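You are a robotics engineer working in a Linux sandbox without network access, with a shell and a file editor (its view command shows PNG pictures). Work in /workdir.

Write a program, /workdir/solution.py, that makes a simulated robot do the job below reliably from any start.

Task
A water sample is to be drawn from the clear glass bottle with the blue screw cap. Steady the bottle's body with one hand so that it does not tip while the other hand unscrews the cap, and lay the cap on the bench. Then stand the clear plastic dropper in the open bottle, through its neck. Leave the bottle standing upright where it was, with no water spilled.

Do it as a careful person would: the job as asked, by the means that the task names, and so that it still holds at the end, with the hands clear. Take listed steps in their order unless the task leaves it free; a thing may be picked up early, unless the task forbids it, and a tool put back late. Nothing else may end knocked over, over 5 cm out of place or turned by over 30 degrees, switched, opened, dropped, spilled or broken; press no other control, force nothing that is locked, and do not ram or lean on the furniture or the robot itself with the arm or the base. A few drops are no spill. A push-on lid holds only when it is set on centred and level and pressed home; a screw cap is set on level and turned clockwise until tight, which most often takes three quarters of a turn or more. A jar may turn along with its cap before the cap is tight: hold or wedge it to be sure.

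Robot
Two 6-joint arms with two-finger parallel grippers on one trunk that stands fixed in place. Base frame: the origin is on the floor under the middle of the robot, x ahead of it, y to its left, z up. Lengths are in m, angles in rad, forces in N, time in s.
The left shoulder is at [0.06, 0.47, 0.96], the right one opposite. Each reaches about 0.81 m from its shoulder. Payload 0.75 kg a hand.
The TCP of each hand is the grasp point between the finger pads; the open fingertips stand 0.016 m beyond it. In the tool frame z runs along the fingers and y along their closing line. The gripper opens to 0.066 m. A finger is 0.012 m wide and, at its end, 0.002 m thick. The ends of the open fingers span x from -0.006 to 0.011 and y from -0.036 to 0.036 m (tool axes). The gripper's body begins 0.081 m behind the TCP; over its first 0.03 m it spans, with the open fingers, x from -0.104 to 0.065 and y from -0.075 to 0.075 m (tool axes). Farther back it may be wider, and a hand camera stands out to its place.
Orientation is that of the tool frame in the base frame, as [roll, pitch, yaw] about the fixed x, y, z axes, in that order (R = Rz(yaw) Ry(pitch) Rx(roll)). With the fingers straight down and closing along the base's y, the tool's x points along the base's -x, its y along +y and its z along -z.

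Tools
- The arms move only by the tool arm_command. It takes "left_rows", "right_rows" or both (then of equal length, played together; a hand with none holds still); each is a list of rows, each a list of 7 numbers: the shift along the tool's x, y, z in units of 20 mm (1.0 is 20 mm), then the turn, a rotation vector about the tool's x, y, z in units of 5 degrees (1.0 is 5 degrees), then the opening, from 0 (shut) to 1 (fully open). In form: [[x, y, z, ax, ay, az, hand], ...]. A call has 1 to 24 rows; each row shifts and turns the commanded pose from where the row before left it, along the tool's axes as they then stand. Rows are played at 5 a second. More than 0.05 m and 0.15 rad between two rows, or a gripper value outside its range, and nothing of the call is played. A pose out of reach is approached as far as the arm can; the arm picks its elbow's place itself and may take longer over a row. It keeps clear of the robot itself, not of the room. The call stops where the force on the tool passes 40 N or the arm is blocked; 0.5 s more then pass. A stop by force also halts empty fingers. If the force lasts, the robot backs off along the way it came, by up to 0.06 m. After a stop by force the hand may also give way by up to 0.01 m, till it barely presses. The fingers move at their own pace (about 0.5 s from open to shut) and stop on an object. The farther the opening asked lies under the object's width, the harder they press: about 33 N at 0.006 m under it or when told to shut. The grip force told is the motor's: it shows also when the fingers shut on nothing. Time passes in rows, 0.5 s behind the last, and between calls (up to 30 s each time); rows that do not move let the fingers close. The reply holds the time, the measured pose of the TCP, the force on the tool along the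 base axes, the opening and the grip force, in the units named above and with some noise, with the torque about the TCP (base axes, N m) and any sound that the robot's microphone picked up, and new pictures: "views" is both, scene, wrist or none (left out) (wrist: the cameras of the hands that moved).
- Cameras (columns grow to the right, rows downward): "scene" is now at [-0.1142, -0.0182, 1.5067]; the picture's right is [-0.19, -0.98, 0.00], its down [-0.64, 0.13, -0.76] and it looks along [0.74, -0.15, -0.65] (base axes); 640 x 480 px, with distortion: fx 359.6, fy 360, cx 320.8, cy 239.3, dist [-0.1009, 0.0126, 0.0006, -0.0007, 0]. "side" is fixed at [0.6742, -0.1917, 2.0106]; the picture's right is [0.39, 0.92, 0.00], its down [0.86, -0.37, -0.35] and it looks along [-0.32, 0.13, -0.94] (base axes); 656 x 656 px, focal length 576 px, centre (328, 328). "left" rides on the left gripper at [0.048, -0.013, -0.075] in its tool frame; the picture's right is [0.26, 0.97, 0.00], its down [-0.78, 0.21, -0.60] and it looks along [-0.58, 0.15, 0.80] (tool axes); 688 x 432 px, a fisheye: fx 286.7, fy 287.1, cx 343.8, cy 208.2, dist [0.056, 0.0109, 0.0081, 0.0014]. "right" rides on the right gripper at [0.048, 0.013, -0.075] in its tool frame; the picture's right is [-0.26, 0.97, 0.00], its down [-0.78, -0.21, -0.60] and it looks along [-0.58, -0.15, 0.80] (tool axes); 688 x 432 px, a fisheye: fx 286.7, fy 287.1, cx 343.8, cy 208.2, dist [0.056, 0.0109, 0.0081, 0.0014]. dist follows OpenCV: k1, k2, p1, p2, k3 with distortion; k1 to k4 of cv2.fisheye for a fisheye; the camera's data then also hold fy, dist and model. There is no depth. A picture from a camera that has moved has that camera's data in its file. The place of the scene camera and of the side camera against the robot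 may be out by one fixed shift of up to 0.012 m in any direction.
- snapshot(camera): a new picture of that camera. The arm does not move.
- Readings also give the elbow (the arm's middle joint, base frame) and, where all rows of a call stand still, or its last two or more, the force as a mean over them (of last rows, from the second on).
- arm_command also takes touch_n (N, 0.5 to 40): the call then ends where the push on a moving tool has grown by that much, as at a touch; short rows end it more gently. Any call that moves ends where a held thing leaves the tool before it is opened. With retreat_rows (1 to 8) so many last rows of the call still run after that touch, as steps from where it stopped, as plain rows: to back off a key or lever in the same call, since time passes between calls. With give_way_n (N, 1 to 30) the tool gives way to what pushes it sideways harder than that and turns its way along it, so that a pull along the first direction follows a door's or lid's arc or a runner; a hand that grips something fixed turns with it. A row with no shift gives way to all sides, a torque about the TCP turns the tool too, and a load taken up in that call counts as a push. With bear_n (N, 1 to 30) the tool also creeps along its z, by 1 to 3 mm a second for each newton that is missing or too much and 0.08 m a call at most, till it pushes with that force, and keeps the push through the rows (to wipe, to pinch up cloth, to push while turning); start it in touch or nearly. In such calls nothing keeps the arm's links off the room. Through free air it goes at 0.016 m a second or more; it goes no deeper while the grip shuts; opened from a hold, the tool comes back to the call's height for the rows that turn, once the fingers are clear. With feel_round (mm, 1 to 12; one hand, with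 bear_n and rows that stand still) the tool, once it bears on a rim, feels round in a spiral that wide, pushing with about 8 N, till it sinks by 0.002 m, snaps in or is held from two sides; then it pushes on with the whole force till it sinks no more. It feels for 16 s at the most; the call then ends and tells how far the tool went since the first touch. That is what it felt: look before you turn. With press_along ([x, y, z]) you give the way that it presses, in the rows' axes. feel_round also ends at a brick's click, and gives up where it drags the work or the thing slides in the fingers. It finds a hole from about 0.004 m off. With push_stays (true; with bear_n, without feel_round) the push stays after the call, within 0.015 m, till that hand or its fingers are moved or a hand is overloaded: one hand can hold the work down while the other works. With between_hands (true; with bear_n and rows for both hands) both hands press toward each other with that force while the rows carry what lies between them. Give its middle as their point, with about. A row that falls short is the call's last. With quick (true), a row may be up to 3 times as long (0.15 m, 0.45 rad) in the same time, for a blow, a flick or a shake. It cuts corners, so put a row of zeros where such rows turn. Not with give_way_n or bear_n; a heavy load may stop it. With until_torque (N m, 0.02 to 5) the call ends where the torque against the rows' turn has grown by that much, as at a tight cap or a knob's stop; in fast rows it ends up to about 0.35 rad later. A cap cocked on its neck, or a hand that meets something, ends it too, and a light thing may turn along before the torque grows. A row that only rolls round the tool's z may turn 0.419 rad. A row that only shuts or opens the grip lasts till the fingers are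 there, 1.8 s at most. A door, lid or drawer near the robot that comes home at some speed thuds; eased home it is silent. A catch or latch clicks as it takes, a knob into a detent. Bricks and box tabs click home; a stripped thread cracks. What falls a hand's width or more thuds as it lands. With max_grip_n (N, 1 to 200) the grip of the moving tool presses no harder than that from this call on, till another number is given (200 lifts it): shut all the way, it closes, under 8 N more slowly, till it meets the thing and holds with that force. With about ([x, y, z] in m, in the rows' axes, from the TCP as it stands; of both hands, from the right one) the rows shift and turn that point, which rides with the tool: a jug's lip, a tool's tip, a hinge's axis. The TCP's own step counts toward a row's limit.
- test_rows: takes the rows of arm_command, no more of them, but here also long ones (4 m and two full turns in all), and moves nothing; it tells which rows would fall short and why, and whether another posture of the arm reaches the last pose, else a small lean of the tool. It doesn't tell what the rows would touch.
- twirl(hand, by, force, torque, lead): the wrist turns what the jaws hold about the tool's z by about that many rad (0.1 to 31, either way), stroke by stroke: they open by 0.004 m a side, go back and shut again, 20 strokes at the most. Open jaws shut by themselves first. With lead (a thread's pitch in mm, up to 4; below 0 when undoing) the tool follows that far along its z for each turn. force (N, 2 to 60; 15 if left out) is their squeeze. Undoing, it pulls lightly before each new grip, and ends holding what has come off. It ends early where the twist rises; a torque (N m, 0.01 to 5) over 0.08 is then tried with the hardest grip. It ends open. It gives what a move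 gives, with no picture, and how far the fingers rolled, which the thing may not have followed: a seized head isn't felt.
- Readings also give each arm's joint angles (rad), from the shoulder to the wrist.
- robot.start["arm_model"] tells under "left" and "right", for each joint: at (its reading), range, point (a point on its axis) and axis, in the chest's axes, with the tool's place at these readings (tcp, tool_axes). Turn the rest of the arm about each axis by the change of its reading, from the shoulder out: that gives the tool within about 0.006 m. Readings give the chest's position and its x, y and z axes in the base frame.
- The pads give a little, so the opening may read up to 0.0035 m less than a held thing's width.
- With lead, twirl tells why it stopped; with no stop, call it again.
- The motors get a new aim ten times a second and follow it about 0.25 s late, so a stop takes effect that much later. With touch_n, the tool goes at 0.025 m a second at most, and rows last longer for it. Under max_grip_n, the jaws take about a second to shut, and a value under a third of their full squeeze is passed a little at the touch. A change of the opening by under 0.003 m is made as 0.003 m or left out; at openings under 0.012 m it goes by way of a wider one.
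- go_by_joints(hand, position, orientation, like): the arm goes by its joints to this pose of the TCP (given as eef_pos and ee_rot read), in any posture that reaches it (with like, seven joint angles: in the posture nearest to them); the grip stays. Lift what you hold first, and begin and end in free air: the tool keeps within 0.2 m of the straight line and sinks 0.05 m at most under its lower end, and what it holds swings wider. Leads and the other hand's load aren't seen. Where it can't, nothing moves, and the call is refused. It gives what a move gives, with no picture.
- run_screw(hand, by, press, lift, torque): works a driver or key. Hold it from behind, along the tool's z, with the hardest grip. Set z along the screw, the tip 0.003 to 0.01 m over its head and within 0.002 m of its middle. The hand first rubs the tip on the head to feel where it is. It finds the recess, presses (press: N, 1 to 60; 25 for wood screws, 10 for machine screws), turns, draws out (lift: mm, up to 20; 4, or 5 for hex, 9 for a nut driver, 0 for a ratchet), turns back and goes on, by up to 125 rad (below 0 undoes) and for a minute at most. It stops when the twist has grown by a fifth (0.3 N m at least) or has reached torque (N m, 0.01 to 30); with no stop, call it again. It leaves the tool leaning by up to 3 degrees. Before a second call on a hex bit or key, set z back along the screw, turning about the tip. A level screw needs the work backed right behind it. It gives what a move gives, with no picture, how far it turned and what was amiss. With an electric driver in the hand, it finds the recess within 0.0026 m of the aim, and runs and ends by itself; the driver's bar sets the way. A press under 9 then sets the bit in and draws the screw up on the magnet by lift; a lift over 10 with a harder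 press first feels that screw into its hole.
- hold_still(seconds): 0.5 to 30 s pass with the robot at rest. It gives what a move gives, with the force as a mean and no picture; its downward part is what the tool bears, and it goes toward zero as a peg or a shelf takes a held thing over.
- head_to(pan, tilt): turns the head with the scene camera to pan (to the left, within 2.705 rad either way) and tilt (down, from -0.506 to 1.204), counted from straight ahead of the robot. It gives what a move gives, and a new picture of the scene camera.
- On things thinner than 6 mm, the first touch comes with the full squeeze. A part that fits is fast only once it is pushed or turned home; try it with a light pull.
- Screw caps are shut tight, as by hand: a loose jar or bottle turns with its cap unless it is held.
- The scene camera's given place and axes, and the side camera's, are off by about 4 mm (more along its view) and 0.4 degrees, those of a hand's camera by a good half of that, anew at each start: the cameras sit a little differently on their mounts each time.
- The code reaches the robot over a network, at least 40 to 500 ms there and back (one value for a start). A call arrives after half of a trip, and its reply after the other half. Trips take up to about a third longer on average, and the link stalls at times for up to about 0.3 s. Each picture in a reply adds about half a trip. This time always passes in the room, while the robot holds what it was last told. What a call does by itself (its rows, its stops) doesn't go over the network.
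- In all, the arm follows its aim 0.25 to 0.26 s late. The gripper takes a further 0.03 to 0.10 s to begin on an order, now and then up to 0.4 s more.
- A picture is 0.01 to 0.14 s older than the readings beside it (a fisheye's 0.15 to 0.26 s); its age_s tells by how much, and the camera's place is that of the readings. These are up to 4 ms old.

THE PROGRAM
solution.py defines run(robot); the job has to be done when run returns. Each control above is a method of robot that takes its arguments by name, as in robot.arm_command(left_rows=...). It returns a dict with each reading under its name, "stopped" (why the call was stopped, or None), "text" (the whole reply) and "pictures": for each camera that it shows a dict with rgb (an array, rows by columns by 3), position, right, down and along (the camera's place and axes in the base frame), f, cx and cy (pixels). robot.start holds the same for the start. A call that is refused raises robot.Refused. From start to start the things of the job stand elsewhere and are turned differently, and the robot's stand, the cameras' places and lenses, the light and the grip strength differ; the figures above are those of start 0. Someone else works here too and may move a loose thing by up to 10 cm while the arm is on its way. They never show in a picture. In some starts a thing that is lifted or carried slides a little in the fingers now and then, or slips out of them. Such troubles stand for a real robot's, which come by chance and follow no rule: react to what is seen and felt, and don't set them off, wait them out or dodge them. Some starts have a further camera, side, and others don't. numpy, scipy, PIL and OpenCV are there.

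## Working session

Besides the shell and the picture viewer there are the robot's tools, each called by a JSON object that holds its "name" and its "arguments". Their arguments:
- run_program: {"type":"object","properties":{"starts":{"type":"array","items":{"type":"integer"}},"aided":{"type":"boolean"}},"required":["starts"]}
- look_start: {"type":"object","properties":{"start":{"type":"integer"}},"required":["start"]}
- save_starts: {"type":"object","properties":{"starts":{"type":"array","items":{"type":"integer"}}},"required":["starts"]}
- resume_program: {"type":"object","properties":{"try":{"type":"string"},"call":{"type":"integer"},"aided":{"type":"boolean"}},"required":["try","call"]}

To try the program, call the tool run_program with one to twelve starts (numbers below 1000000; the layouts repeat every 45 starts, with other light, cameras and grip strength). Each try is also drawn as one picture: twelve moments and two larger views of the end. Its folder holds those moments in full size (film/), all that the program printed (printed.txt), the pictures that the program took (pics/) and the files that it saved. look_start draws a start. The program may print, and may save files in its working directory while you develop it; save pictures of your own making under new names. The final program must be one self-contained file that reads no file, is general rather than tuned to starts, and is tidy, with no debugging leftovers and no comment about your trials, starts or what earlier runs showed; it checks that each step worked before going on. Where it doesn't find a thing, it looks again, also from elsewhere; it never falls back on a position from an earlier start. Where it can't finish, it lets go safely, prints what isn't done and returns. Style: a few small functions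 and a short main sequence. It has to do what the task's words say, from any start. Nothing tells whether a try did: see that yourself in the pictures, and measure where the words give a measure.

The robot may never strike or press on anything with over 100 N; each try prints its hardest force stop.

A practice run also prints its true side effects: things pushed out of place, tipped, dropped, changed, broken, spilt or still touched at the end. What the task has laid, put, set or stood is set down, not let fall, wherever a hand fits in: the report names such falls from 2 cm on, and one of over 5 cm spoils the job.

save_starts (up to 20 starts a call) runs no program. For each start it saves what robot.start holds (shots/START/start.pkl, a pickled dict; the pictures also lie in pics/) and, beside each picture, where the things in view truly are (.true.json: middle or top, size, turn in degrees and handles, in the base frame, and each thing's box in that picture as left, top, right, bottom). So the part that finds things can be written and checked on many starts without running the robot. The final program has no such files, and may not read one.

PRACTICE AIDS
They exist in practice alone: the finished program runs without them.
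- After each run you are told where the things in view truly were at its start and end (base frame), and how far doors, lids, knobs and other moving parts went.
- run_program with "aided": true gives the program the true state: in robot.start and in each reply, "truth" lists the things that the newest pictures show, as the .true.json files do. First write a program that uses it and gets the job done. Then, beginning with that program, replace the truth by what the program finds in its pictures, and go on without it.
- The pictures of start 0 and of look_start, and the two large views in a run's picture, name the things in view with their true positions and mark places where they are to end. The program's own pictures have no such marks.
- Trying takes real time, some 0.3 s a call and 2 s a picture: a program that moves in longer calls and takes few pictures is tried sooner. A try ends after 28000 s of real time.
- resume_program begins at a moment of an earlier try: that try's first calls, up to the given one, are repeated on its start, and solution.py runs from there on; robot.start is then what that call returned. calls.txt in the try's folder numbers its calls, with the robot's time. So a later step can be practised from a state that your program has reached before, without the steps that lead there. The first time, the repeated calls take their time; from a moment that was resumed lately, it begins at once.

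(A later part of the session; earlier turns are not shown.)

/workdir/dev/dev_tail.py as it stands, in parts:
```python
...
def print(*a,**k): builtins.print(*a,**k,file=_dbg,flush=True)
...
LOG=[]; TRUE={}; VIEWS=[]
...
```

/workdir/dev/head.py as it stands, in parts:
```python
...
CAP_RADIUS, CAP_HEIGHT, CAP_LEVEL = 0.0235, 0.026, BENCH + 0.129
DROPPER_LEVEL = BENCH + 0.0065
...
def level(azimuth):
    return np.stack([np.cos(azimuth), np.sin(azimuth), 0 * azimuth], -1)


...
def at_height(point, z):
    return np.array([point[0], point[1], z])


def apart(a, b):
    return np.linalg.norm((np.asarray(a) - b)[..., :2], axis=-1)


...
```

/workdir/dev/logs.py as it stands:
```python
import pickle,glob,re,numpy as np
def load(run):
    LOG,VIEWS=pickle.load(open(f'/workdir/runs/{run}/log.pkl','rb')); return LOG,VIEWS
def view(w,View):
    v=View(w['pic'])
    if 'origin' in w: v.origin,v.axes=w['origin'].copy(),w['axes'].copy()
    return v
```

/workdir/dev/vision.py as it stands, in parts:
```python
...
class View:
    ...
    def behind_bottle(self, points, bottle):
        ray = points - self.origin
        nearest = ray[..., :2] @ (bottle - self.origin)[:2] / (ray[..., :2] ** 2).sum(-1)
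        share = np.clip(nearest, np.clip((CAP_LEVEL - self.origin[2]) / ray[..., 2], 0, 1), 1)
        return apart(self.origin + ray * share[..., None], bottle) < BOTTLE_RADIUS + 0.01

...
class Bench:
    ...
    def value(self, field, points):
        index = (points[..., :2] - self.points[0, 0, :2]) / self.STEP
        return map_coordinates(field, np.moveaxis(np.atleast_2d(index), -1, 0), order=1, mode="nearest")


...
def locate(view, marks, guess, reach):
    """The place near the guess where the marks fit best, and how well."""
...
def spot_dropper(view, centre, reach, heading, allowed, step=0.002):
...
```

View /workdir/v/a.jpg

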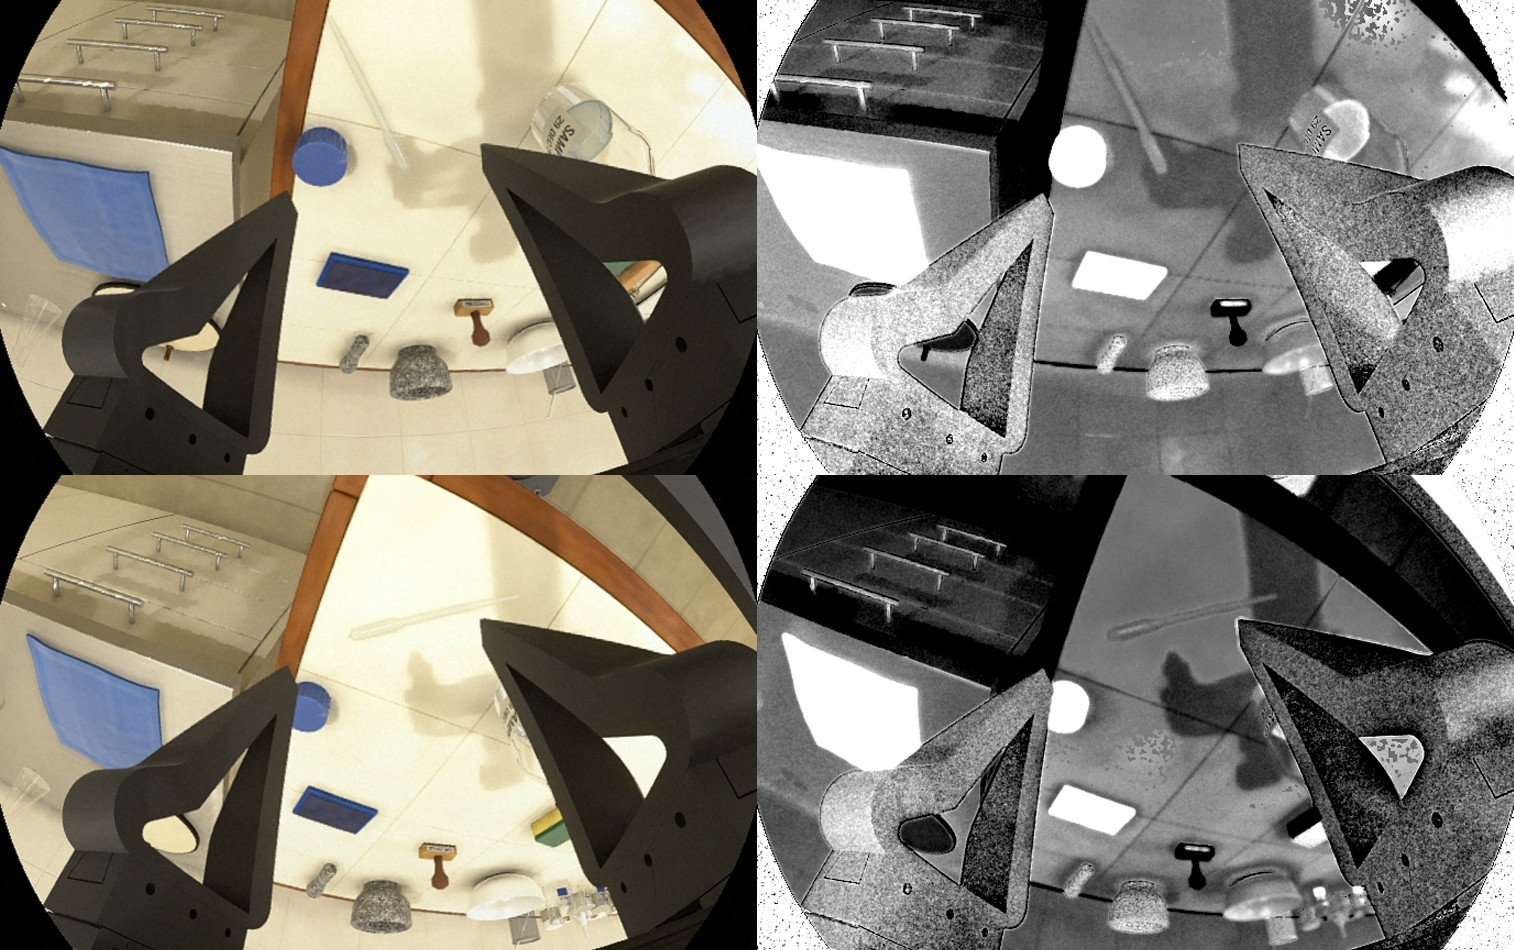

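```bash
cd /workdir/dev; cat > t62.py <<'E'
import sys,glob,re,time,pickle
from logs import *
exec(open('head.py').read()+open('vision.py').read())
np.set_printoptions(precision=2,suppress=True,linewidth=200,sign=' ')
part=int(sys.argv[1]); out=[]
for path in sorted(glob.glob('/workdir/runs/01[5-9]_*'))[part::2]:
    run=path.split('/')[-1]; LOG,V=load(run); txt=open(path+'/dbg.txt').read()
    ns=sorted(set(int(m) for m in re.findall(r'\[(\d+)\]   dropper ',txt)))
    b0=[w for w in V if w['cam']=='scene'][0]; sv=View(b0['pic']); B=at_height(locate(sv,capped_marks,np.array([0.5,0,CAP_LEVEL]),[0.26,0.38])[0],CAP_LEVEL); bench=Bench(sv,B)
    cnt=0
    for w in V:
        if w['n'] not in ns or 'origin' not in w: continue
        d=w['known']['dropper']; c=at_height(d['centre'],DROPPER_LEVEL); h=np.radians(d['yaw'])
        if apart(w['pose'][0],c)>0.13 or cnt>=4: continue
        cnt+=1; v=view(w,View); bot=at_height(w['known']['lab bottle']['centre'],CAP_LEVEL); survey=w['pose'][0][2]>1.05
        ok=lambda p:bench.value(bench.bare,p)&~v.behind_bottle(p,bot)
        res=[]
        for k in (0.3,0.6,1.0,2.0):
            cc=np.log(v.colour); t=np.maximum(cc[...,2]-cc[...,0]-k*np.maximum(cc.mean(2),-0.4),-0.5); v.tint=lambda t=t:t
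            s,(p,a)=spot_dropper(v,c,0.03,h,ok)
            seg=lambda P:np.abs((P-p)@level(a+np.pi/2))>0.015
            nul=spot_dropper(v,c,0.12,None,lambda P:ok(P)&(seg(P)|(apart(P,p)>0.095)))[0] if survey else 0
            res.append((s,nul,*((p-c)@np.array([level(h),level(h+np.pi/2)]).T*1e3),np.degrees((a-h+np.pi)%(2*np.pi)-np.pi)))
        res=np.array(res); clip=(w['pic']['rgb'].max(2)>250).mean()
        print(run[4:].ljust(8),run[:3],w['n'],'S' if survey else 'n','clip %.2f'%clip,res[:,0],res[:,1],np.round(res[:,2]),np.round(res[:,3]),flush=True); out.append((run,w['n'],survey,clip,res))
pickle.dump(out,open('t62_%d.pkl'%part,'wb'))
E
(OMP_NUM_THREADS=1 timeout 570 python3 t62.py 0 > t62_0.txt & OMP_NUM_THREADS=1 timeout 570 python3 t62.py 1 > t62_1.txt; wait); cat t62_0.txt t62_1.txt | sort -k7,7 | head -70; wc -l t62_?.txt
```

```text
start0   015 208 n clip 0.00 [ 0.47  0.5   0.52  0.51] [ 0.  0.  0.  0.] [-0. -2. -2. -2.] [-20. -19. -19. -19.]
start0   015 235 S clip 0.00 [ 0.68  0.71  0.71  0.53] [ 0.29  0.4   0.37  0.58] [ 2.  2.  4.  2.] [-0. -0. -0. -0.]
start0   015 238 n clip 0.00 [ 0.71  0.74  0.71  0.66] [ 0.  0.  0.  0.] [-0. -0. -0. 14.] [-2. -2. -2. -4.]
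start10  015 215 S clip 0.08 [ 0.64  0.7   0.63  0.69] [ 0.27  0.27  0.37  0.65] [ 4.  6.  2. -8.] [-13. -11. -10.  -9.]
start10  015 220 n clip 0.06 [ 0.65  0.76  0.82  0.85] [ 0.  0.  0.  0.] [-1. -1. -1. -1.] [-4. -4. -4. -4.]
start10  015 242 S clip 0.24 [ 0.67  0.66  0.5   0.61] [ 0.23  0.3   0.45  0.63] [ 0.  3. 31. -4.] [-8. -8. -7. -4.]
start10  015 245 S clip 0.00 [ 0.7   0.74  0.75  0.68] [ 0.23  0.23  0.22  0.34] [-1.  0.  0. 20.] [-7. -8. -8. -8.]
start11  015 283 S clip 0.00 [ 0.71  0.79  0.84  0.89] [ 0.12  0.14  0.31  0.62] [ 0.  0.  0.  0.] [ 7.  7.  7.  7.]
start11  015 287 n clip 0.00 [ 0.75  0.8   0.83  0.86] [ 0.  0.  0.  0.] [-6. -2. -2. -3.] [ 9.  8.  8.  9.]
start11  016 156 S clip 0.00 [ 0.7   0.78  0.83  0.88] [ 0.14  0.13  0.29  0.63] [ 1.  1.  4.  4.] [ 9.  9.  9.  9.]
start11  016 160 n clip 0.00 [ 0.75  0.8   0.82  0.82] [ 0.  0.  0.  0.] [-3. -3. -3. -3.] [ 9.  9.  9.  9.]
start11  018 149 S clip 0.00 [ 0.72  0.8   0.85  0.9 ] [ 0.16  0.15  0.32  0.63] [ 3.  3.  3.  3.] [ 8.  8.  8.  8.]
start11  018 152 n clip 0.00 [ 0.76  0.8   0.82  0.84] [ 0.  0.  0.  0.] [-6. -6. -3. -3.] [ 9.  9.  9.  9.]
start17  015 197 n clip 0.00 [ 0.73  0.79  0.84  0.91] [ 0.  0.  0.  0.] [-0. -0.  1.  1.] [-8. -8. -7. -7.]
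start17  015 227 n clip 0.00 [ 0.42  0.46  0.51  0.58] [ 0.  0.  0.  0.] [ 12. -14. -14. -12.] [ 3.  5.  5.  7.]
start17  015 234 S clip 0.00 [ 0.73  0.76  0.75  0.7 ] [ 0.16  0.17  0.3   0.6 ] [ 2.  2.  2. -1.] [ 6.  6.  6.  6.]
start17  015 238 n clip 0.00 [ 0.69  0.73  0.69  0.73] [ 0.  0.  0.  0.] [ 5.  5.  2.  5.] [ 6.  6.  6.  4.]
start18  015 194 S clip 0.00 [ 0.84  0.9   0.93  0.91] [ 0.15  0.21  0.31  0.73] [ 3.  3.  3.  7.] [-7. -7. -7. -5.]
start18  015 197 n clip 0.00 [ 0.88  0.88  0.87  0.84] [ 0.  0.  0.  0.] [ 0.  0. -2. -2.] [ 0.  0. -2. -2.]
start18  015 222 S clip 0.00 [ 0.64  0.62  0.52  0.41] [ 0.15  0.19  0.38  0.68] [ 9.  9.  1. -2.] [-4. -4. -4. -0.]
start18  015 226 n clip 0.00 [ 0.7   0.65  0.41  0.71] [ 0.  0.  0.  0.] [ 2.  0. -5.  4.] [-2. -2. -3. -7.]
start19  015 106 S clip 0.00 [ 0.57  0.58  0.55  0.5 ] [ 0.21  0.17  0.41  0.67] [-4.  8.  4. -2.] [ 2.  1.  0. -2.]
start19  015 109 n clip 0.00 [ 0.63  0.75  0.82  0.88] [ 0.  0.  0.  0.] [-2. -2. -2.  0.] [-0. -0. -0.  0.]
start2   016 137 n clip 0.00 [ 0.72  0.78  0.8   0.8 ] [ 0.  0.  0.  0.] [-1. -3. -3. -3.] [ 13.  12.  12.  12.]
start2   016 157 n clip 0.00 [ 0.66  0.66  0.56  0.63] [ 0.  0.  0.  0.] [-4. -9. -9. -7.] [ 8.  8.  8.  4.]
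start2   016 187 S clip 0.00 [ 0.7   0.75  0.79  0.83] [ 0.2   0.18  0.33  0.65] [ 1.  1. -2. -2.] [ 9.  9.  8.  8.]
start2   016 191 n clip 0.00 [ 0.72  0.76  0.68  0.73] [ 0.  0.  0.  0.] [ 0. -1. -1.  8.] [ 12.  13.  13.   9.]
start20  016 134 S clip 0.00 [ 0.69  0.69  0.66  0.5 ] [ 0.16  0.27  0.34  0.57] [-2. -2.  3.  3.] [ 1.  1.  0.  0.]
start20  016 138 n clip 0.00 [ 0.73  0.76  0.74  0.52] [ 0.  0.  0.  0.] [  5.   5.   5.  41.] [ 6.  6.  6.  5.]
start20  016 167 S clip 0.00 [ 0.64  0.74  0.8   0.87] [ 0.18  0.17  0.35  0.66] [-8. -8. -8. -8.] [-11. -11. -11. -11.]
start20  016 171 n clip 0.00 [ 0.68  0.76  0.81  0.85] [ 0.  0.  0.  0.] [-11. -13. -13. -13.] [-10.  -8.  -8.  -8.]
start21  015 126 S clip 0.00 [ 0.67  0.73  0.78  0.84] [ 0.23  0.27  0.35  0.63] [ 4.  4.  6.  6.] [-4. -4. -4. -4.]
start21  015 129 n clip 0.00 [ 0.3   0.34  0.39  0.52] [ 0.  0.  0.  0.] [-18.   7.   4.  10.] [ 19.  19.  22.  22.]
start21  015 145 S clip 0.00 [ 0.71  0.79  0.85  0.91] [ 0.1   0.25  0.33  0.75] [-1. -1. -1. -1.] [ 6.  6.  6.  6.]
start21  015 148 n clip 0.01 [ 0.73  0.81  0.86  0.92] [ 0.  0.  0.  0.] [-0. -2. -6. -6.] [  8.   9.  10.  10.]
start22  016 103 S clip 0.03 [ 0.72  0.78  0.81  0.86] [ 0.13  0.18  0.44  0.69] [-1. -1. -1.  5.] [-4. -4. -4. -4.]
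start22  016 106 n clip 0.21 [ 0.75  0.77  0.68  0.72] [ 0.  0.  0.  0.] [ 19.  21.  23.  16.] [-6. -6. -7. -9.]
start23  015 103 S clip 0.00 [ 0.74  0.74  0.64  0.76] [ 0.15  0.18  0.34  0.65] [ 8.  8.  5.  7.] [ 2.  2.  1.  0.]
start23  015 107 n clip 0.00 [ 0.73  0.75  0.68  0.66] [ 0.  0.  0.  0.] [ 5.  2.  5.  0.] [ 4.  3.  4.  0.]
start23  015 163 S clip 0.00 [ 0.72  0.72  0.59  0.6 ] [ 0.13  0.16  0.41  0.65] [-12. -12.  -4.  30.] [ 0.  0. -0. -1.]
start23  015 168 n clip 0.00 [ 0.74  0.73  0.6   0.64] [ 0.  0.  0.  0.] [-13. -10. -14.  -9.] [ 2.  1.  1. -0.]
start23  016 100 S clip 0.00 [ 0.73  0.73  0.62  0.73] [ 0.13  0.17  0.36  0.63] [ 5.  5.  4.  6.] [ 1.  1.  2. -1.]
start23  016 103 n clip 0.00 [ 0.73  0.73  0.58  0.69] [ 0.  0.  0.  0.] [  5.   6.   5.  16.] [ 4.  3.  4. -0.]
start23  016 120 S clip 0.00 [ 0.73  0.72  0.61  0.67] [ 0.15  0.19  0.34  0.81] [ 5.  5. -7.  1.] [ 7.  7.  7.  6.]
start23  016 124 n clip 0.00 [ 0.75  0.7   0.49  0.5 ] [ 0.  0.  0.  0.] [  3.   3.   3. -16.] [ 6.  6.  6.  0.]
start24  016 120 S clip 0.00 [ 0.72  0.73  0.64  0.62] [ 0.18  0.19  0.37  0.68] [ 17.  17.  21.  11.] [ 13.  13.  14.  15.]
start24  016 124 n clip 0.02 [ 0.69  0.71  0.63  0.54] [ 0.  0.  0.  0.] [ 11.  11.  17.   1.] [ 13.  13.  13.  10.]
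start25  016 100 S clip 0.04 [ 0.72  0.77  0.8   0.84] [ 0.23  0.22  0.36  0.67] [-8. -8. -8. -6.] [ 2.  2.  2.  1.]
start25  016 103 n clip 0.07 [ 0.41  0.43  0.44  0.45] [ 0.  0.  0.  0.] [-8. -6. -6. -6.] [-0.  1. -1. -1.]
start25  016 140 n clip 0.31 [ 0.72  0.76  0.78  0.8 ] [ 0.  0.  0.  0.] [ 8.  6. -6. -2.] [ 2.  1.  1.  2.]
start25  018 105 S clip 0.00 [ 0.73  0.77  0.81  0.86] [ 0.19  0.19  0.42  0.71] [-5. -3. -3. -3.] [ 3.  3.  3.  3.]
start25  018 109 n clip 0.12 [ 0.42  0.45  0.46  0.47] [ 0.  0.  0.  0.] [-10.  -8.  -8.  -8.] [ 0. -0. -0.  2.]
start25  018 143 n clip 0.09 [ 0.47  0.69  0.76  0.79] [ 0.  0.  0.  0.] [ 6.  6. -2.  0.] [ 1.  1. -0.  0.]
start26  016 159 S clip 0.01 [ 0.71  0.78  0.81  0.88] [ 0.37  0.34  0.32  0.59] [ 6.  6.  6.  4.] [ 0.  0.  0. -1.]
start26  016 163 n clip 0.00 [ 0.47  0.5   0.51  0.46] [ 0.  0.  0.  0.] [-2. -4. -4. -4.] [-1. -1. -1. -1.]
start26  016 187 S clip 0.00 [ 0.7   0.73  0.72  0.65] [ 0.21  0.33  0.41  0.62] [ 12.  10.  10.  24.] [  8.   9.   9.  10.]
start26  016 190 n clip 0.00 [ 0.7   0.75  0.77  0.73] [ 0.  0.  0.  0.] [ 7.  7.  7.  7.] [ 10.  10.  10.  10.]
start26  018 193 S clip 0.00 [ 0.71  0.78  0.82  0.88] [ 0.36  0.34  0.32  0.6 ] [ 6.  6.  6.  4.] [ 2.  2.  2.  1.]
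start26  018 197 n clip 0.00 [ 0.48  0.52  0.53  0.51] [ 0.  0.  0.  0.] [-4. -4. -9. -9.] [ 1.  1.  1.  1.]
start26  018 225 S clip 0.01 [ 0.71  0.73  0.67  0.65] [ 0.25  0.35  0.43  0.67] [  9.   9.   9.  12.] [ 11.  11.  11.  12.]
start26  018 228 n clip 0.00 [ 0.7   0.75  0.75  0.7 ] [ 0.  0.  0.  0.] [ 9.  9.  9.  9.] [ 9.  9.  9.  9.]
start27  016 114 S clip 0.00 [ 0.72  0.77  0.8   0.85] [ 0.22  0.21  0.33  0.6 ] [ -8.  -8.  -8. -10.] [-14. -14. -14. -12.]
start27  016 117 n clip 0.00 [ 0.71  0.78  0.82  0.84] [ 0.  0.  0.  0.] [ -8. -10. -10. -10.] [-8. -8. -8. -8.]
start28  016 137 S clip 0.00 [ 0.65  0.74  0.78  0.83] [ 0.26  0.22  0.36  0.64] [-6. -6. -6. -9.] [ 5.  5.  5.  6.]
start28  016 141 n clip 0.00 [ 0.69  0.78  0.84  0.9 ] [ 0.  0.  0.  0.] [-6. -6. -6. -6.] [-2. -2. -2. -2.]
start28  016 160 S clip 0.00 [ 0.68  0.76  0.79  0.82] [ 0.14  0.18  0.27  0.56] [-4. -9. -9. -6.] [ 7.  7.  7.  6.]
start28  016 164 n clip 0.00 [ 0.7   0.77  0.84  0.89] [ 0.  0.  0.  0.] [-8. -8. -6. -6.] [ 5.  5.  6.  6.]
start29  016 94 S clip 0.00 [ 0.7   0.73  0.74  0.69] [ 0.16  0.17  0.3   0.51] [-3. -3.  2. 13.] [ 1.  1.  1.  0.]
start29  016 98 n clip 0.00 [ 0.7   0.77  0.82  0.88] [ 0.  0.  0.  0.] [ 8.  8.  8.  8.] [ 1.  1.  1.  1.]
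start30  016 126 S clip 0.00 [ 0.7   0.73  0.68  0.67] [ 0.14  0.18  0.26  0.5 ] [-5. -5. -3.  2.] [-3. -3. -4. -2.]
   85 t62_0.txt
   82 t62_1.txt
  167 total
```

```bash
cd /workdir/dev; python3 - <<'E'
import pickle,numpy as np
np.set_printoptions(precision=2,suppress=True,linewidth=200)
o=pickle.load(open('t62_0.pkl','rb'))+pickle.load(open('t62_1.pkl','rb'))
for S in (True,False):
    r=np.array([x[4] for x in o if x[2]==S]); print(S,len(r)); print(np.percentile(r[:,:,0],[0,2,5,10,25,50],axis=0)); 
    if S: print('null',np.percentile(r[:,:,1],[50,90,95,100],axis=0))
for x in sorted(o,key=lambda x:x[4][0,0])[:32]: print(x[0],x[1],x[2],'%.2f'%x[3],x[4][:,0],x[4][:,1],x[4][:,2].round(),x[4][:,3].round())
E
```

```text
True 82
[[0.24 0.36 0.29 0.36]
 [0.49 0.52 0.49 0.45]
 [0.62 0.63 0.5  0.5 ]
 [0.64 0.67 0.59 0.57]
 [0.68 0.72 0.69 0.68]
 [0.71 0.76 0.79 0.82]]
null [[0.16 0.2  0.34 0.63]
 [0.27 0.34 0.43 0.73]
 [0.34 0.38 0.45 0.81]
 [0.39 0.47 0.57 0.88]]
False 85
[[0.25 0.27 0.27 0.2 ]
 [0.35 0.36 0.36 0.3 ]
 [0.4  0.41 0.39 0.33]
 [0.42 0.45 0.43 0.43]
 [0.58 0.65 0.52 0.51]
 [0.7  0.75 0.74 0.7 ]]
019_start55 183 True 0.08 [0.24 0.36 0.57 0.67] [0.2  0.23 0.28 0.79] [-27.  35.   7.   1.] [11.  3.  2.  2.]
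017_start34 148 False 0.02 [0.25 0.27 0.29 0.32] [0. 0. 0. 0.] [-4. -6. -6. -6.] [2. 1. 1. 1.]
015_start21 129 False 0.00 [0.3  0.34 0.39 0.52] [0. 0. 0. 0.] [-18.   7.   4.  10.] [19. 19. 22. 22.]
015_start5 134 False 0.01 [0.38 0.41 0.42 0.45] [0. 0. 0. 0.] [1. 1. 3. 3.] [-21. -21. -21. -21.]
019_start55 143 True 0.00 [0.39 0.44 0.29 0.36] [0.3  0.3  0.31 0.5 ] [-16.  -0.   5.   7.] [-13. -13. -12. -16.]
019_start55 150 False 0.01 [0.4  0.38 0.27 0.35] [0. 0. 0. 0.] [ -9.  -9. -23. -22.] [-11. -11. -12. -13.]
018_start50 146 False 0.00 [0.4  0.44 0.46 0.47] [0. 0. 0. 0.] [4. 3. 3. 5.] [-18. -20. -20. -21.]
017_start32 153 False 0.00 [0.4  0.41 0.39 0.32] [0. 0. 0. 0.] [-10. -10.  -6.  -6.] [-2. -2. -2. -2.]
016_start25 103 False 0.07 [0.41 0.43 0.44 0.45] [0. 0. 0. 0.] [-8. -6. -6. -6.] [-0.  1. -1. -1.]
015_start17 227 False 0.00 [0.42 0.46 0.51 0.58] [0. 0. 0. 0.] [ 12. -14. -14. -12.] [3. 5. 5. 7.]
018_start46 178 False 0.01 [0.42 0.43 0.39 0.33] [0. 0. 0. 0.] [-6. -6. -8. -7.] [0. 0. 0. 2.]
017_start42 127 False 0.00 [0.42 0.46 0.48 0.51] [0. 0. 0. 0.] [-2. -2. -2. -2.] [-1. -1. -1. -1.]
017_start40 149 False 0.00 [0.42 0.45 0.47 0.49] [0. 0. 0. 0.] [6. 6. 6. 4.] [-8. -8. -8. -7.]
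018_start25 109 False 0.12 [0.42 0.45 0.46 0.47] [0. 0. 0. 0.] [-10.  -8.  -8.  -8.] [ 0. -0. -0.  2.]
019_start61 180 False 0.01 [0.44 0.47 0.5  0.52] [0. 0. 0. 0.] [-10. -10. -10. -12.] [-3. -3. -5. -5.]
017_start39 151 False 0.00 [0.44 0.48 0.51 0.56] [0. 0. 0. 0.] [ -4.  -7.  12. -23.] [-1. -3. -4. 32.]
015_start0 208 False 0.00 [0.47 0.5  0.52 0.51] [0. 0. 0. 0.] [-0. -2. -2. -2.] [-20. -19. -19. -19.]
016_start30 130 False 0.01 [0.47 0.47 0.44 0.39] [0. 0. 0. 0.] [ -7.  -7. -27. -29.] [ -5.  -5.  -6. -18.]
018_start25 143 False 0.09 [0.47 0.69 0.76 0.79] [0. 0. 0. 0.] [ 6.  6. -2.  0.] [ 1.  1. -0.  0.]
016_start26 163 False 0.00 [0.47 0.5  0.51 0.46] [0. 0. 0. 0.] [-2. -4. -4. -4.] [-1. -1. -1. -1.]
018_start26 197 False 0.00 [0.48 0.52 0.53 0.51] [0. 0. 0. 0.] [-4. -4. -9. -9.] [1. 1. 1. 1.]
017_start38 147 False 0.01 [0.49 0.49 0.39 0.27] [0. 0. 0. 0.] [-3. -3. -5. -6.] [ 8.  8. 10. 24.]
017_start38 166 False 0.00 [0.5  0.51 0.39 0.2 ] [0. 0. 0. 0.] [-9. -9. -9. -9.] [ 8.  8.  8. -6.]
019_start55 146 True 0.01 [0.55 0.65 0.66 0.61] [0.27 0.26 0.26 0.23] [-12.  -2.  -2.  32.] [-8. -9. -9. -9.]
015_start19 106 True 0.00 [0.57 0.58 0.55 0.5 ] [0.21 0.17 0.41 0.67] [-4.  8.  4. -2.] [ 2.  1.  0. -2.]
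019_start58 167 False 0.00 [0.58 0.79 0.88 0.93] [0. 0. 0. 0.] [ 3. 10. 10. 10.] [-0.  1.  1.  1.]
018_start44 191 False 0.00 [0.59 0.64 0.67 0.71] [0. 0. 0. 0.] [ -7.  -7. -10. -10.] [-0. -0. -1. -1.]
019_start58 164 True 0.00 [0.62 0.66 0.67 0.68] [0.16 0.32 0.33 0.59] [4. 4. 4. 7.] [1. 1. 1. 1.]
019_start61 211 True 0.00 [0.62 0.62 0.47 0.48] [0.13 0.21 0.37 0.63] [ 18.  22.  16. -15.] [5. 4. 5. 9.]
018_start52 159 True 0.00 [0.63 0.69 0.73 0.79] [0.12 0.18 0.4  0.65] [ 5.  5.  5. 20.] [7. 7. 7. 6.]
015_start19 109 False 0.00 [0.63 0.75 0.82 0.88] [0. 0. 0. 0.] [-2. -2. -2.  0.] [-0. -0. -0.  0.]
015_start10 215 True 0.08 [0.64 0.7  0.63 0.69] [0.27 0.27 0.37 0.65] [ 4.  6.  2. -8.] [-13. -11. -10.  -9.]
```

```bash
cd /workdir/dev; ls; cat build.sh; wc -l head.py vision.py motion.py plan.py job.py; cat head.py vision.py
```

```text
aid.py
base0.py
build.sh
cam.py
capfit.py
data.py
dev_tail.py
dev_tail_v6.py
devrig.py
e1.py
e2.py
e3.py
e4.py
faults.py
head.py
head_v4.py
head_v5.py
head_v6.py
held_data.py
job.py
job1.py
job2.py
job_v2.py
job_v3.py
job_v4.py
job_v5.py
job_v6.py
kin0.py
lay.py
loc.py
logs.py
man.py
mont.py
motion.py
motion_old.py
motion_v3.py
motion_v4.py
motion_v5.py
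motion_v6.py
plan.py
plan_v2.py
plan_v3.py
plan_v4.py
plan_v5.py
plan_v6.py
show.py
t1.py
t10.py
t11.py
t12.py
t13.py
t13b.py
t14.py
t15.py
t16.py
t17.py
t18.py
t19.py
t2.py
t20.py
t21.py
t22.py
t23.py
t24.py
t25.py
t26.py
t27.py
t28.py
t29.py
t3.py
t30.py
t31.py
t32.py
t33.py
t4.py
t40.py
t41.py
t42.py
t43.py
t44.py
t5.py
t50.py
t51.py
t52.py
t53.py
t54.py
t55.py
t56.py
t57.py
t58.py
t59.py
t6.py
t60.py
t61.py
t62.py
t62_0.pkl
t62_0.txt
t62_1.pkl
t62_1.txt
t7.py
t8.py
t9.py
tip.py
vis0.py
vision.py
vision_old.py
vision_v2.py
vision_v3.py
vision_v4.py
vision_v5.py
vision_v6.py
x1.py
x2.py
cd /workdir/dev; cat head.py vision.py motion.py plan.py job.py "$@" > ../solution.py; python3 -c "import ast;ast.parse(open('../solution.py').read())"
   76 head.py
  280 vision.py
  224 motion.py
  153 plan.py
  374 job.py
 1107 total
from itertools import product

import cv2
import numpy as np
from scipy.ndimage import map_coordinates
from scipy.optimize import least_squares
from scipy.spatial.transform import Rotation

UP = np.array([0.0, 0.0, 1.0])
BENCH = 0.910
BOTTLE_RADIUS, MOUTH_LEVEL = 0.035, BENCH + 0.136
RIM_RADIUS, WATER_RADIUS, WATER_LEVEL = 0.017, 0.0325, BENCH + 0.032
CAP_RADIUS, CAP_HEIGHT, CAP_LEVEL = 0.0235, 0.026, BENCH + 0.129
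DROPPER_LEVEL = BENCH + 0.0065
DROPPER_SHAPE = np.array([[-77.5, 0], [-75.5, 3.5], [-72, 5.5], [-66, 6.5], [-40, 6.5], [-31, 3.8], [25, 3.7],
                          [77.5, 1.8]]) * 1e-3
FINGER_EDGES = np.array([[[14.9, 47, -15], [8.7, 33.4, 16], [-1.5, 33.4, 16], [-7.7, 33, -15]],
                         [[-3.5, -33, -15], [-1.5, -33.4, 16], [8.7, -33.4, 16], [14.9, -47, -15]]]) * 1e-3
BULB_GRIP, GRIP_DEPTH = -0.058, 0.0095
VEIL_WEIGHTS = np.float32([[5.6, -40, -20], [5.6, 0, 40], [5.6, 40, -20]])

UPPER_ARM, ELBOW_KINK, FOREARM, HAND = np.hypot(0.05955, 0.3), np.arctan2(0.05955, 0.3), 0.3, 0.2
JOINT_LOW = np.array([-3.0, -1.7, 0.40, -2.97, -1.75, -2.97])
JOINT_HIGH = np.array([3.0, 1.15, 2.7, 2.97, 2.12, 2.97])
STICTION = np.array([2.5, 19.0, 7.0, 1.5, 3.5, 3.0]) * 1e-3
MOST_SAG = np.array([15, 60, 40, 15, 25, 15]) * 1e-3
PARKED = np.array([0, -0.337, 1.585, 0, 1.9, 0])
STROKE = 2.2
FULL_OPENING = 0.066


class Failure(Exception):
    pass


def rot(axis, angle):
    c, s = np.cos(angle), np.sin(angle)
    return np.array({"x": [[1, 0, 0], [0, c, -s], [0, s, c]],
                     "y": [[c, 0, s], [0, 1, 0], [-s, 0, c]],
                     "z": [[c, -s, 0], [s, c, 0], [0, 0, 1]]}[axis], float)


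def rotvec(matrix):
    return Rotation.from_matrix(matrix).as_rotvec()


def matrix(vector):
    return Rotation.from_rotvec(vector).as_matrix()


def level(azimuth):
    return np.stack([np.cos(azimuth), np.sin(azimuth), 0 * azimuth], -1)


def aim(azimuth, pitch, roll=0.0):
    return rot("z", azimuth) @ rot("y", pitch + np.pi / 2) @ rot("z", roll)


def at_height(point, z):
    return np.array([point[0], point[1], z])


def apart(a, b):
    return np.linalg.norm((np.asarray(a) - b)[..., :2], axis=-1)


def grid(centre, reach, step):
    reach = np.broadcast_to(reach, 2)
    xs, ys = (c + np.arange(-round(r / step), round(r / step) + 1) * step for c, r in zip(centre, reach))
    return np.stack(np.meshgrid(xs, ys, [centre[2]], indexing="ij"), -1)[:, :, 0]


def blur(image, sigma):
    return cv2.GaussianBlur(image, (0, 0), sigma)


def unclip(rgb):
    """Restores the channels that overexposure has cut off, going by the hue of the brightest sound pixels."""
    clipped = blur(rgb, 1) > 248
    sound = rgb[~clipped.any(2)]
    hue = np.median(sound[sound.sum(1) >= np.percentile(sound.sum(1), 85)], axis=0)
    return np.where(clipped, (rgb / hue).max(2, keepdims=True) * hue, rgb)


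class View:
    def __init__(self, picture):
        self.rgb = unclip(picture["rgb"].astype(np.float32))
        self.origin = np.array(picture["position"], float)
        self.axes = Rotation.from_matrix([picture[k] for k in ("right", "down", "along")]).as_matrix()
        self.focal = np.array([picture["f"], picture.get("fy", picture["f"])])
        self.centre = np.array([picture["cx"], picture["cy"]])
        self.dist = np.array(picture.get("dist", np.zeros(5)), float)
        self.fisheye = picture.get("model") == "fisheye"
        self.grey = self.rgb.mean(2)
        white = np.median(self.rgb[self.grey >= np.percentile(self.grey, 65)], axis=0)
        self.colour = (self.rgb + 6) / (white + 6)
        smooth = blur(self.colour, 1.2)
        black = (smooth.max(2) < 0.42) & (np.ptp(smooth, axis=2) < 0.09)
        self.black = cv2.morphologyEx(black.astype(np.uint8), cv2.MORPH_OPEN, np.ones((7, 7)))

    def project(self, points):
        x, y, z = np.moveaxis((points - self.origin) @ self.axes.T, -1, 0)
        k = self.dist
        if self.fisheye:
            r = np.hypot(x, y) + 1e-12
            t = np.arctan2(r, z)
            gain = t * np.polyval([*k[3::-1], 1], t * t) / r
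            flat = x * gain, y * gain
        else:
            x, y = x / np.maximum(z, 1e-3), y / np.maximum(z, 1e-3)
            r2 = x * x + y * y
            gain = np.polyval([k[4], k[1], k[0], 1], np.minimum(r2, 2))
            flat = (x * gain + 2 * k[2] * x * y + k[3] * (r2 + 2 * x * x),
                    y * gain + 2 * k[3] * x * y + k[2] * (r2 + 2 * y * y))
        return np.stack(flat, -1) * self.focal + self.centre

    def rays(self, pixels):
        flat = (pixels - self.centre) / self.focal
        r = t = np.linalg.norm(flat, axis=-1, keepdims=True) + 1e-12
        for _ in range(12):
            t = (t + r / np.polyval([*self.dist[3::-1], 1], t * t)) / 2
        return np.concatenate([flat / r * np.sin(t), np.cos(t)], -1) @ self.axes

    def sample(self, image, points, outside=0.0):
        uv = self.project(points).astype(np.float32)
        return cv2.remap(image, uv[..., 0], uv[..., 1], cv2.INTER_LINEAR, borderValue=outside)

    def blueness(self):
        c = blur(self.colour, 0.7)
        return (c[..., 2] - c[..., 0]) / (c[..., 2] + c[..., 0])

    def tint(self):
        c = np.log(self.colour)
        return np.maximum(c[..., 2] - c[..., 0] - 0.3 * np.maximum(c.mean(2), -0.4), -0.5)

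    def dark_lines(self):
        return 0.3 * cv2.morphologyEx(np.log(blur(self.grey, 0.6) + 10), cv2.MORPH_BLACKHAT, np.ones((9, 9)))

    def slopes(self, image, sigma):
        """Which way the image rises, wherever it clearly does, away from the robot's black parts."""
        slopes = np.stack(np.gradient(blur(image, sigma))[::-1], -1)
        free = 1 - cv2.dilate(self.black, np.ones((7, 7)))
        return (slopes * (free / (np.linalg.norm(slopes, axis=2) + 0.01 / sigma))[..., None]).astype(np.float32)

    def behind_bottle(self, points, bottle):
        ray = points - self.origin
        nearest = ray[..., :2] @ (bottle - self.origin)[:2] / (ray[..., :2] ** 2).sum(-1)
        share = np.clip(nearest, np.clip((CAP_LEVEL - self.origin[2]) / ray[..., 2], 0, 1), 1)
        return apart(self.origin + ray * share[..., None], bottle) < BOTTLE_RADIUS + 0.01

    def straight_edges(self):
        log = blur(np.log(self.grey + 10), 1.0)
        gx, gy = cv2.Scharr(log, -1, 1, 0), cv2.Scharr(log, -1, 0, 1)
        xx, xy, yy = blur(gx * gx, 4), blur(gx * gy, 4), blur(gy * gy, 4)
        coherence = np.hypot(xx - yy, 2 * xy) / (xx + yy + 1e-9)
        free = cv2.erode(1 - self.black, np.ones((23, 23)), borderValue=0) > 0
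        use = free & (coherence > 0.6) & (gx * gx + gy * gy > xx + yy)
        pixels, across = np.argwhere(use)[:, ::-1], np.arctan2(2 * xy, xx - yy)[use] / 2
        rays = self.rays(pixels)
        normals = np.cross(rays, self.rays(pixels + level(across + np.pi / 2)[:, :2]))
        return rays, normals / np.linalg.norm(normals, axis=1, keepdims=True), coherence[use] ** 2

    def misalignment(self, turn):
        """The rotation that makes the straight edges in the picture run along the room's axes."""
        rays, normals, trust = self.straight_edges()
        each = np.arange(len(rays))
        for spread in np.radians(np.r_[np.geomspace(5, 0.8, 20), [0.8] * 5]):
            n, lever = normals @ turn.T, np.sqrt(1.00001 - (rays @ turn.T) ** 2)
            axis = np.abs(n / lever).argmin(1)
            miss, J = (n / lever)[each, axis], np.cross(n, np.eye(3)[axis]) / lever[each, axis, None]
            weighted = J.T * trust / (1 + (miss / spread) ** 2) ** 2
            turn = matrix(-np.linalg.solve(weighted @ J + 0.1 * np.eye(3), weighted @ miss)) @ turn
        return turn


class Bench:
    STEP = 0.004

    def __init__(self, view, bottle):
        self.points = grid([0.48, 0, BENCH], [0.32, 0.6], self.STEP)
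        colour = view.sample(blur(view.colour, 0.8), self.points)
        tile = (colour.min(2) > 0.45) & (np.ptp(colour, axis=2) < 0.16)
        tile = cv2.morphologyEx(tile.astype(np.uint8), cv2.MORPH_OPEN, np.ones((5, 5)))
        labels = cv2.connectedComponents(tile, connectivity=4)[1]
        around = (apart(self.points, bottle) < 0.15) & (labels > 0)
        tile = (labels == np.bincount(labels[around], minlength=2).argmax()).astype(np.uint8)
        top = cv2.fillConvexPoly(np.zeros_like(tile), cv2.convexHull(cv2.findNonZero(tile)), 1)
        tile |= top & view.behind_bottle(self.points, bottle)
        things = cv2.erode(top, np.ones((7, 7))) & (1 - tile)
        self.room = self.distance(tile)
        self.bare = (self.distance(1 - top) < 0.05) & (self.distance(1 - things) > 0.012)

    def distance(self, mask):
        return cv2.distanceTransform(mask, cv2.DIST_L2, 5) * self.STEP

    def value(self, field, points):
        index = (points[..., :2] - self.points[0, 0, :2]) / self.STEP
        return map_coordinates(field, np.moveaxis(np.atleast_2d(index), -1, 0), order=1, mode="nearest")


def cap_outline(view, centre):
    """Offsets from the cap's middle to evenly spaced points of its silhouette."""
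    ring = level(np.linspace(0, 2 * np.pi, 48, endpoint=False)) * CAP_RADIUS
    rims = np.vstack([ring * 0.985 + UP * CAP_HEIGHT / 2, ring - UP * CAP_HEIGHT / 2])
    uv = view.project(centre + rims)
    hull = cv2.convexHull(uv.astype(np.float32), returnPoints=False)[:, 0]
    hull = np.r_[hull, hull[0]]
    run = np.r_[0, np.cumsum(np.linalg.norm(np.diff(uv[hull], axis=0), axis=1))]
    even = np.linspace(0, run[-1], 48, endpoint=False)
    return np.stack([np.interp(even, run, rims[hull, i]) for i in range(3)], 1)


def circle(radius, z):
    return level(np.linspace(0, 2 * np.pi, 40, endpoint=False)) * radius + (z - CAP_LEVEL) * UP


def cap_marks(view, centre):
    """Weighted outlines, each with an image that falls off across it."""
    return [(1.0, View.blueness, cap_outline(view, centre))]


def water_marks(view, centre):
    slope = (view.origin[2] - WATER_LEVEL) / apart(view.origin, centre)
    shown = 0.2 < slope < 2 and 15 < view.project(at_height(centre, WATER_LEVEL))[1] < len(view.grey) - 15
    return [(0.5, View.tint, circle(WATER_RADIUS, WATER_LEVEL)[::-1])] if shown else []


def capped_marks(view, centre):
    return cap_marks(view, centre) + water_marks(view, centre)


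def open_marks(view, centre):
    rims = circle(RIM_RADIUS + 0.002, MOUTH_LEVEL)[::-1], circle(RIM_RADIUS - 0.002, MOUTH_LEVEL)
    return [(0.5, View.dark_lines, rim) for rim in rims] + water_marks(view, centre)


def outward(view, points, along):
    normals = (view.project(points + 0.01 * along) - view.project(points))[:, ::-1] * [1, -1]
    return normals / np.linalg.norm(normals, axis=1, keepdims=True)


def locate(view, marks, guess, reach):
    """The place near the guess where the marks fit best, and how well."""
    scale, centre = view.focal[0] / np.linalg.norm(guess - view.origin), guess
    for reach, step, rise in ((reach, 0.004, 2), (0.006, 0.0015, 3), (0.0015, 0.0005, 3)):
        points = grid(centre, reach, step).reshape(-1, 1, 3) + np.arange(-rise, rise + 1)[:, None] * step * UP
        points, score, total = points.reshape(-1, 3), 0, 0
        for weight, image, outline in marks(view, centre):
            slopes = view.slopes(image(view), max(0.8, 0.5 * step * scale))
            normals = outward(view, centre + outline, np.roll(outline, -1, 0) - np.roll(outline, 1, 0))
            fits = [(view.sample(slopes, part[:, None] + outline) * normals).sum(2).mean(1)
                    for part in np.array_split(points, len(points) // 20000 + 1)]
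            score, total = score - weight * np.concatenate(fits), total + weight
        best = (score / total - 0.05 * ((points[:, 2] - guess[2]) / 0.012) ** 2).argmax()
        centre = points[best]
    return centre, score[best] / total


def fit_edges(view, image, offsets, along, centre, span, contrast):
    """Shifts an outline onto the nearest falling edges of the image; also gives the share that lies on them."""
    uv, normals = view.project(centre + offsets), outward(view, centre + offsets, along)
    probes = uv[:, None] + np.arange(-span, span, 0.25)[:, None] * normals[:, None]
    profile = map_coordinates(image, probes.T[::-1], order=1, mode="nearest").T
    drop = profile[:, :-8] - profile[:, 8:]
    edge, clear = probes[np.arange(len(uv)), drop.argmax(1) + 4], drop.max(1) > contrast
    if clear.mean() < 0.25:
        return centre, 0.0
    fit = least_squares(lambda c: ((view.project(c + offsets) - edge) * normals).sum(1)[clear], centre,
                        loss="cauchy", f_scale=max(0.4, 0.075 * span), x_scale=0.001)
    return fit.x, (np.abs(fit.fun) < 1.2).sum() / len(uv)


def fit_fingers(view, tcp, R, side):
    """Where the TCP seems to be, going by the outline of the open fingers."""
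    corners = FINGER_EDGES * [1, side, 1] @ R.T
    offsets = np.linspace(corners[:, :-1], corners[:, 1:], 14)[1:-1]
    along = np.broadcast_to(-side * np.diff(corners, axis=1), offsets.shape)
    dark = -blur(np.log(view.grey + 10), 0.6)
    for span in (24, 14, 8, 4, 4):
        tcp, share = fit_edges(view, dark, offsets.reshape(-1, 3), along.reshape(-1, 3), tcp, span, 0.2)
    return tcp, share


def dropper_edge():
    s = np.linspace(DROPPER_SHAPE[0, 0], DROPPER_SHAPE[-1, 0], 156)
    edge = np.stack([s, np.interp(s, *DROPPER_SHAPE.T)], 1)
    along = np.gradient(edge, axis=0)
    return edge, np.stack([along[:, 1], -along[:, 0]], 1) / 0.155


def spot_dropper(view, centre, reach, heading, allowed, step=0.002):
    points = grid(centre, np.add(reach, 0.08), step)
    tint = blur(view.sample(view.tint(), points), max(0.0013 / step, 0.9))
    slope = np.stack(np.gradient(tint, step * 1e3), -1)
    hidden = view.sample(cv2.dilate(view.black, np.ones((5, 5))), points, 1)
    seen = (cv2.dilate(hidden, np.ones((5, 5))) == 0) & allowed(points)
    slope = (slope / (np.linalg.norm(slope, axis=2, keepdims=True) + 0.004) * seen[..., None]).astype(np.float32)
    edge, inward = dropper_edge()
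    half = int(0.08 / step)
    found = []
    for angle in np.radians(np.arange(0, 360, 3)) if heading is None else heading + np.radians(np.arange(-12, 13)):
        sides = []
        for mirror in ([1, 1], [1, -1]):
            turn = rot("z", angle)[:2, :2]
            kernel = np.zeros((2 * half + 1, 2 * half + 1, 2), np.float32)
            i, j = np.round(edge * mirror @ turn.T / step + half).astype(int).T
            np.add.at(kernel, (i, j), inward * mirror @ turn.T)
            sides.append(cv2.matchTemplate(slope, kernel, cv2.TM_CCORR))
        score = np.minimum(*sides)
        i, j = np.unravel_index(score.argmax(), score.shape)
        found.append((score[i, j], points[i + half, j + half], angle))
    score, *dropper = max(found, key=lambda candidate: candidate[0])
    return score, dropper


def veil_score(view, points, radii):
    """How much of a clear tube shows along each row of points: it pulls what lies behind it toward a pale grey."""
    colour = blur(view.colour, 0.8)
    veiled = (0.42 * colour ** 2.2 + np.float32([0.36, 0.39, 0.385])) ** (1 / 2.2)
    colour, veiled = colour @ VEIL_WEIGHTS, veiled @ VEIL_WEIGHTS
    fingers = (blur(view.colour, 1).max(2) < 0.55) & cv2.dilate(view.black, np.ones((15, 15)))
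    free = 1 - cv2.dilate(fingers, np.ones((5, 5)))
    distance = np.linalg.norm(points - view.origin, axis=2, keepdims=True)
    across = np.cross(points[:, -1:] - points[:, :1], points[:, :1] - view.origin)
    across /= np.linalg.norm(across, axis=2, keepdims=True)
    score = 0
    for side in (across, -across):
        inner = points + side * np.maximum(radii[:, None] - 0.015 * distance, 0)
        outer = points + side * (radii[:, None] + 0.008 * distance)
        misses = (cv2.blur(view.sample(colour, inner) - view.sample(image, outer), (5, 1)) for image in (veiled, colour))
        tube, nothing = (np.exp(-0.5 * (miss ** 2).sum(2)) for miss in misses)
        score = score + (tube - nothing) * view.sample(free, outer) * view.sample(free, inner)
    return (score * np.linalg.norm(np.gradient(view.project(points), axis=1), axis=2)).sum(1)


def seats(lean):
    """The ways in which the dropper may sit in the fingers: grip point and axis in the tool's frame, and how odd each is."""
    pivot, yaw, aside = np.array(list(product(range(-25, 26), np.arange(-6, 6.1, 0.5), range(-2, 3)))).T
    axes = np.stack([-np.cos(lean + np.radians(pivot)), np.radians(yaw), np.sin(lean + np.radians(pivot))], 1)
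    return np.outer(aside, [0, 0.001, 0]) + GRIP_DEPTH * UP, axes, np.abs(pivot - 1) + 3 * np.abs(yaw)


def held_score(view, p, R, grips, axes):
    stem = np.arange(-0.025, 0.0775, 0.001)
    points = p + (grips[:, None] + (stem[:, None] - BULB_GRIP - 0.005) * axes[:, None]) @ R.T
    return veil_score(view, points, np.interp(stem, *DROPPER_SHAPE.T))


def paled_rim(view, centre, turn):
    """The length over which something pale lies before the mouth's black rim, that far round from its far side."""
    arc = np.arctan2(*(centre - view.origin)[1::-1]) + turn + np.linspace(-1.2, 1.2, 41)
    radii = RIM_RADIUS + np.linspace(-0.003, 0.003, 13)[:, None, None]
    rim = centre + (MOUTH_LEVEL - CAP_LEVEL) * UP + radii * level(arc)
    return 0.001 * (view.sample(view.colour.mean(2), rim).min(0) > 0.42).sum()
```

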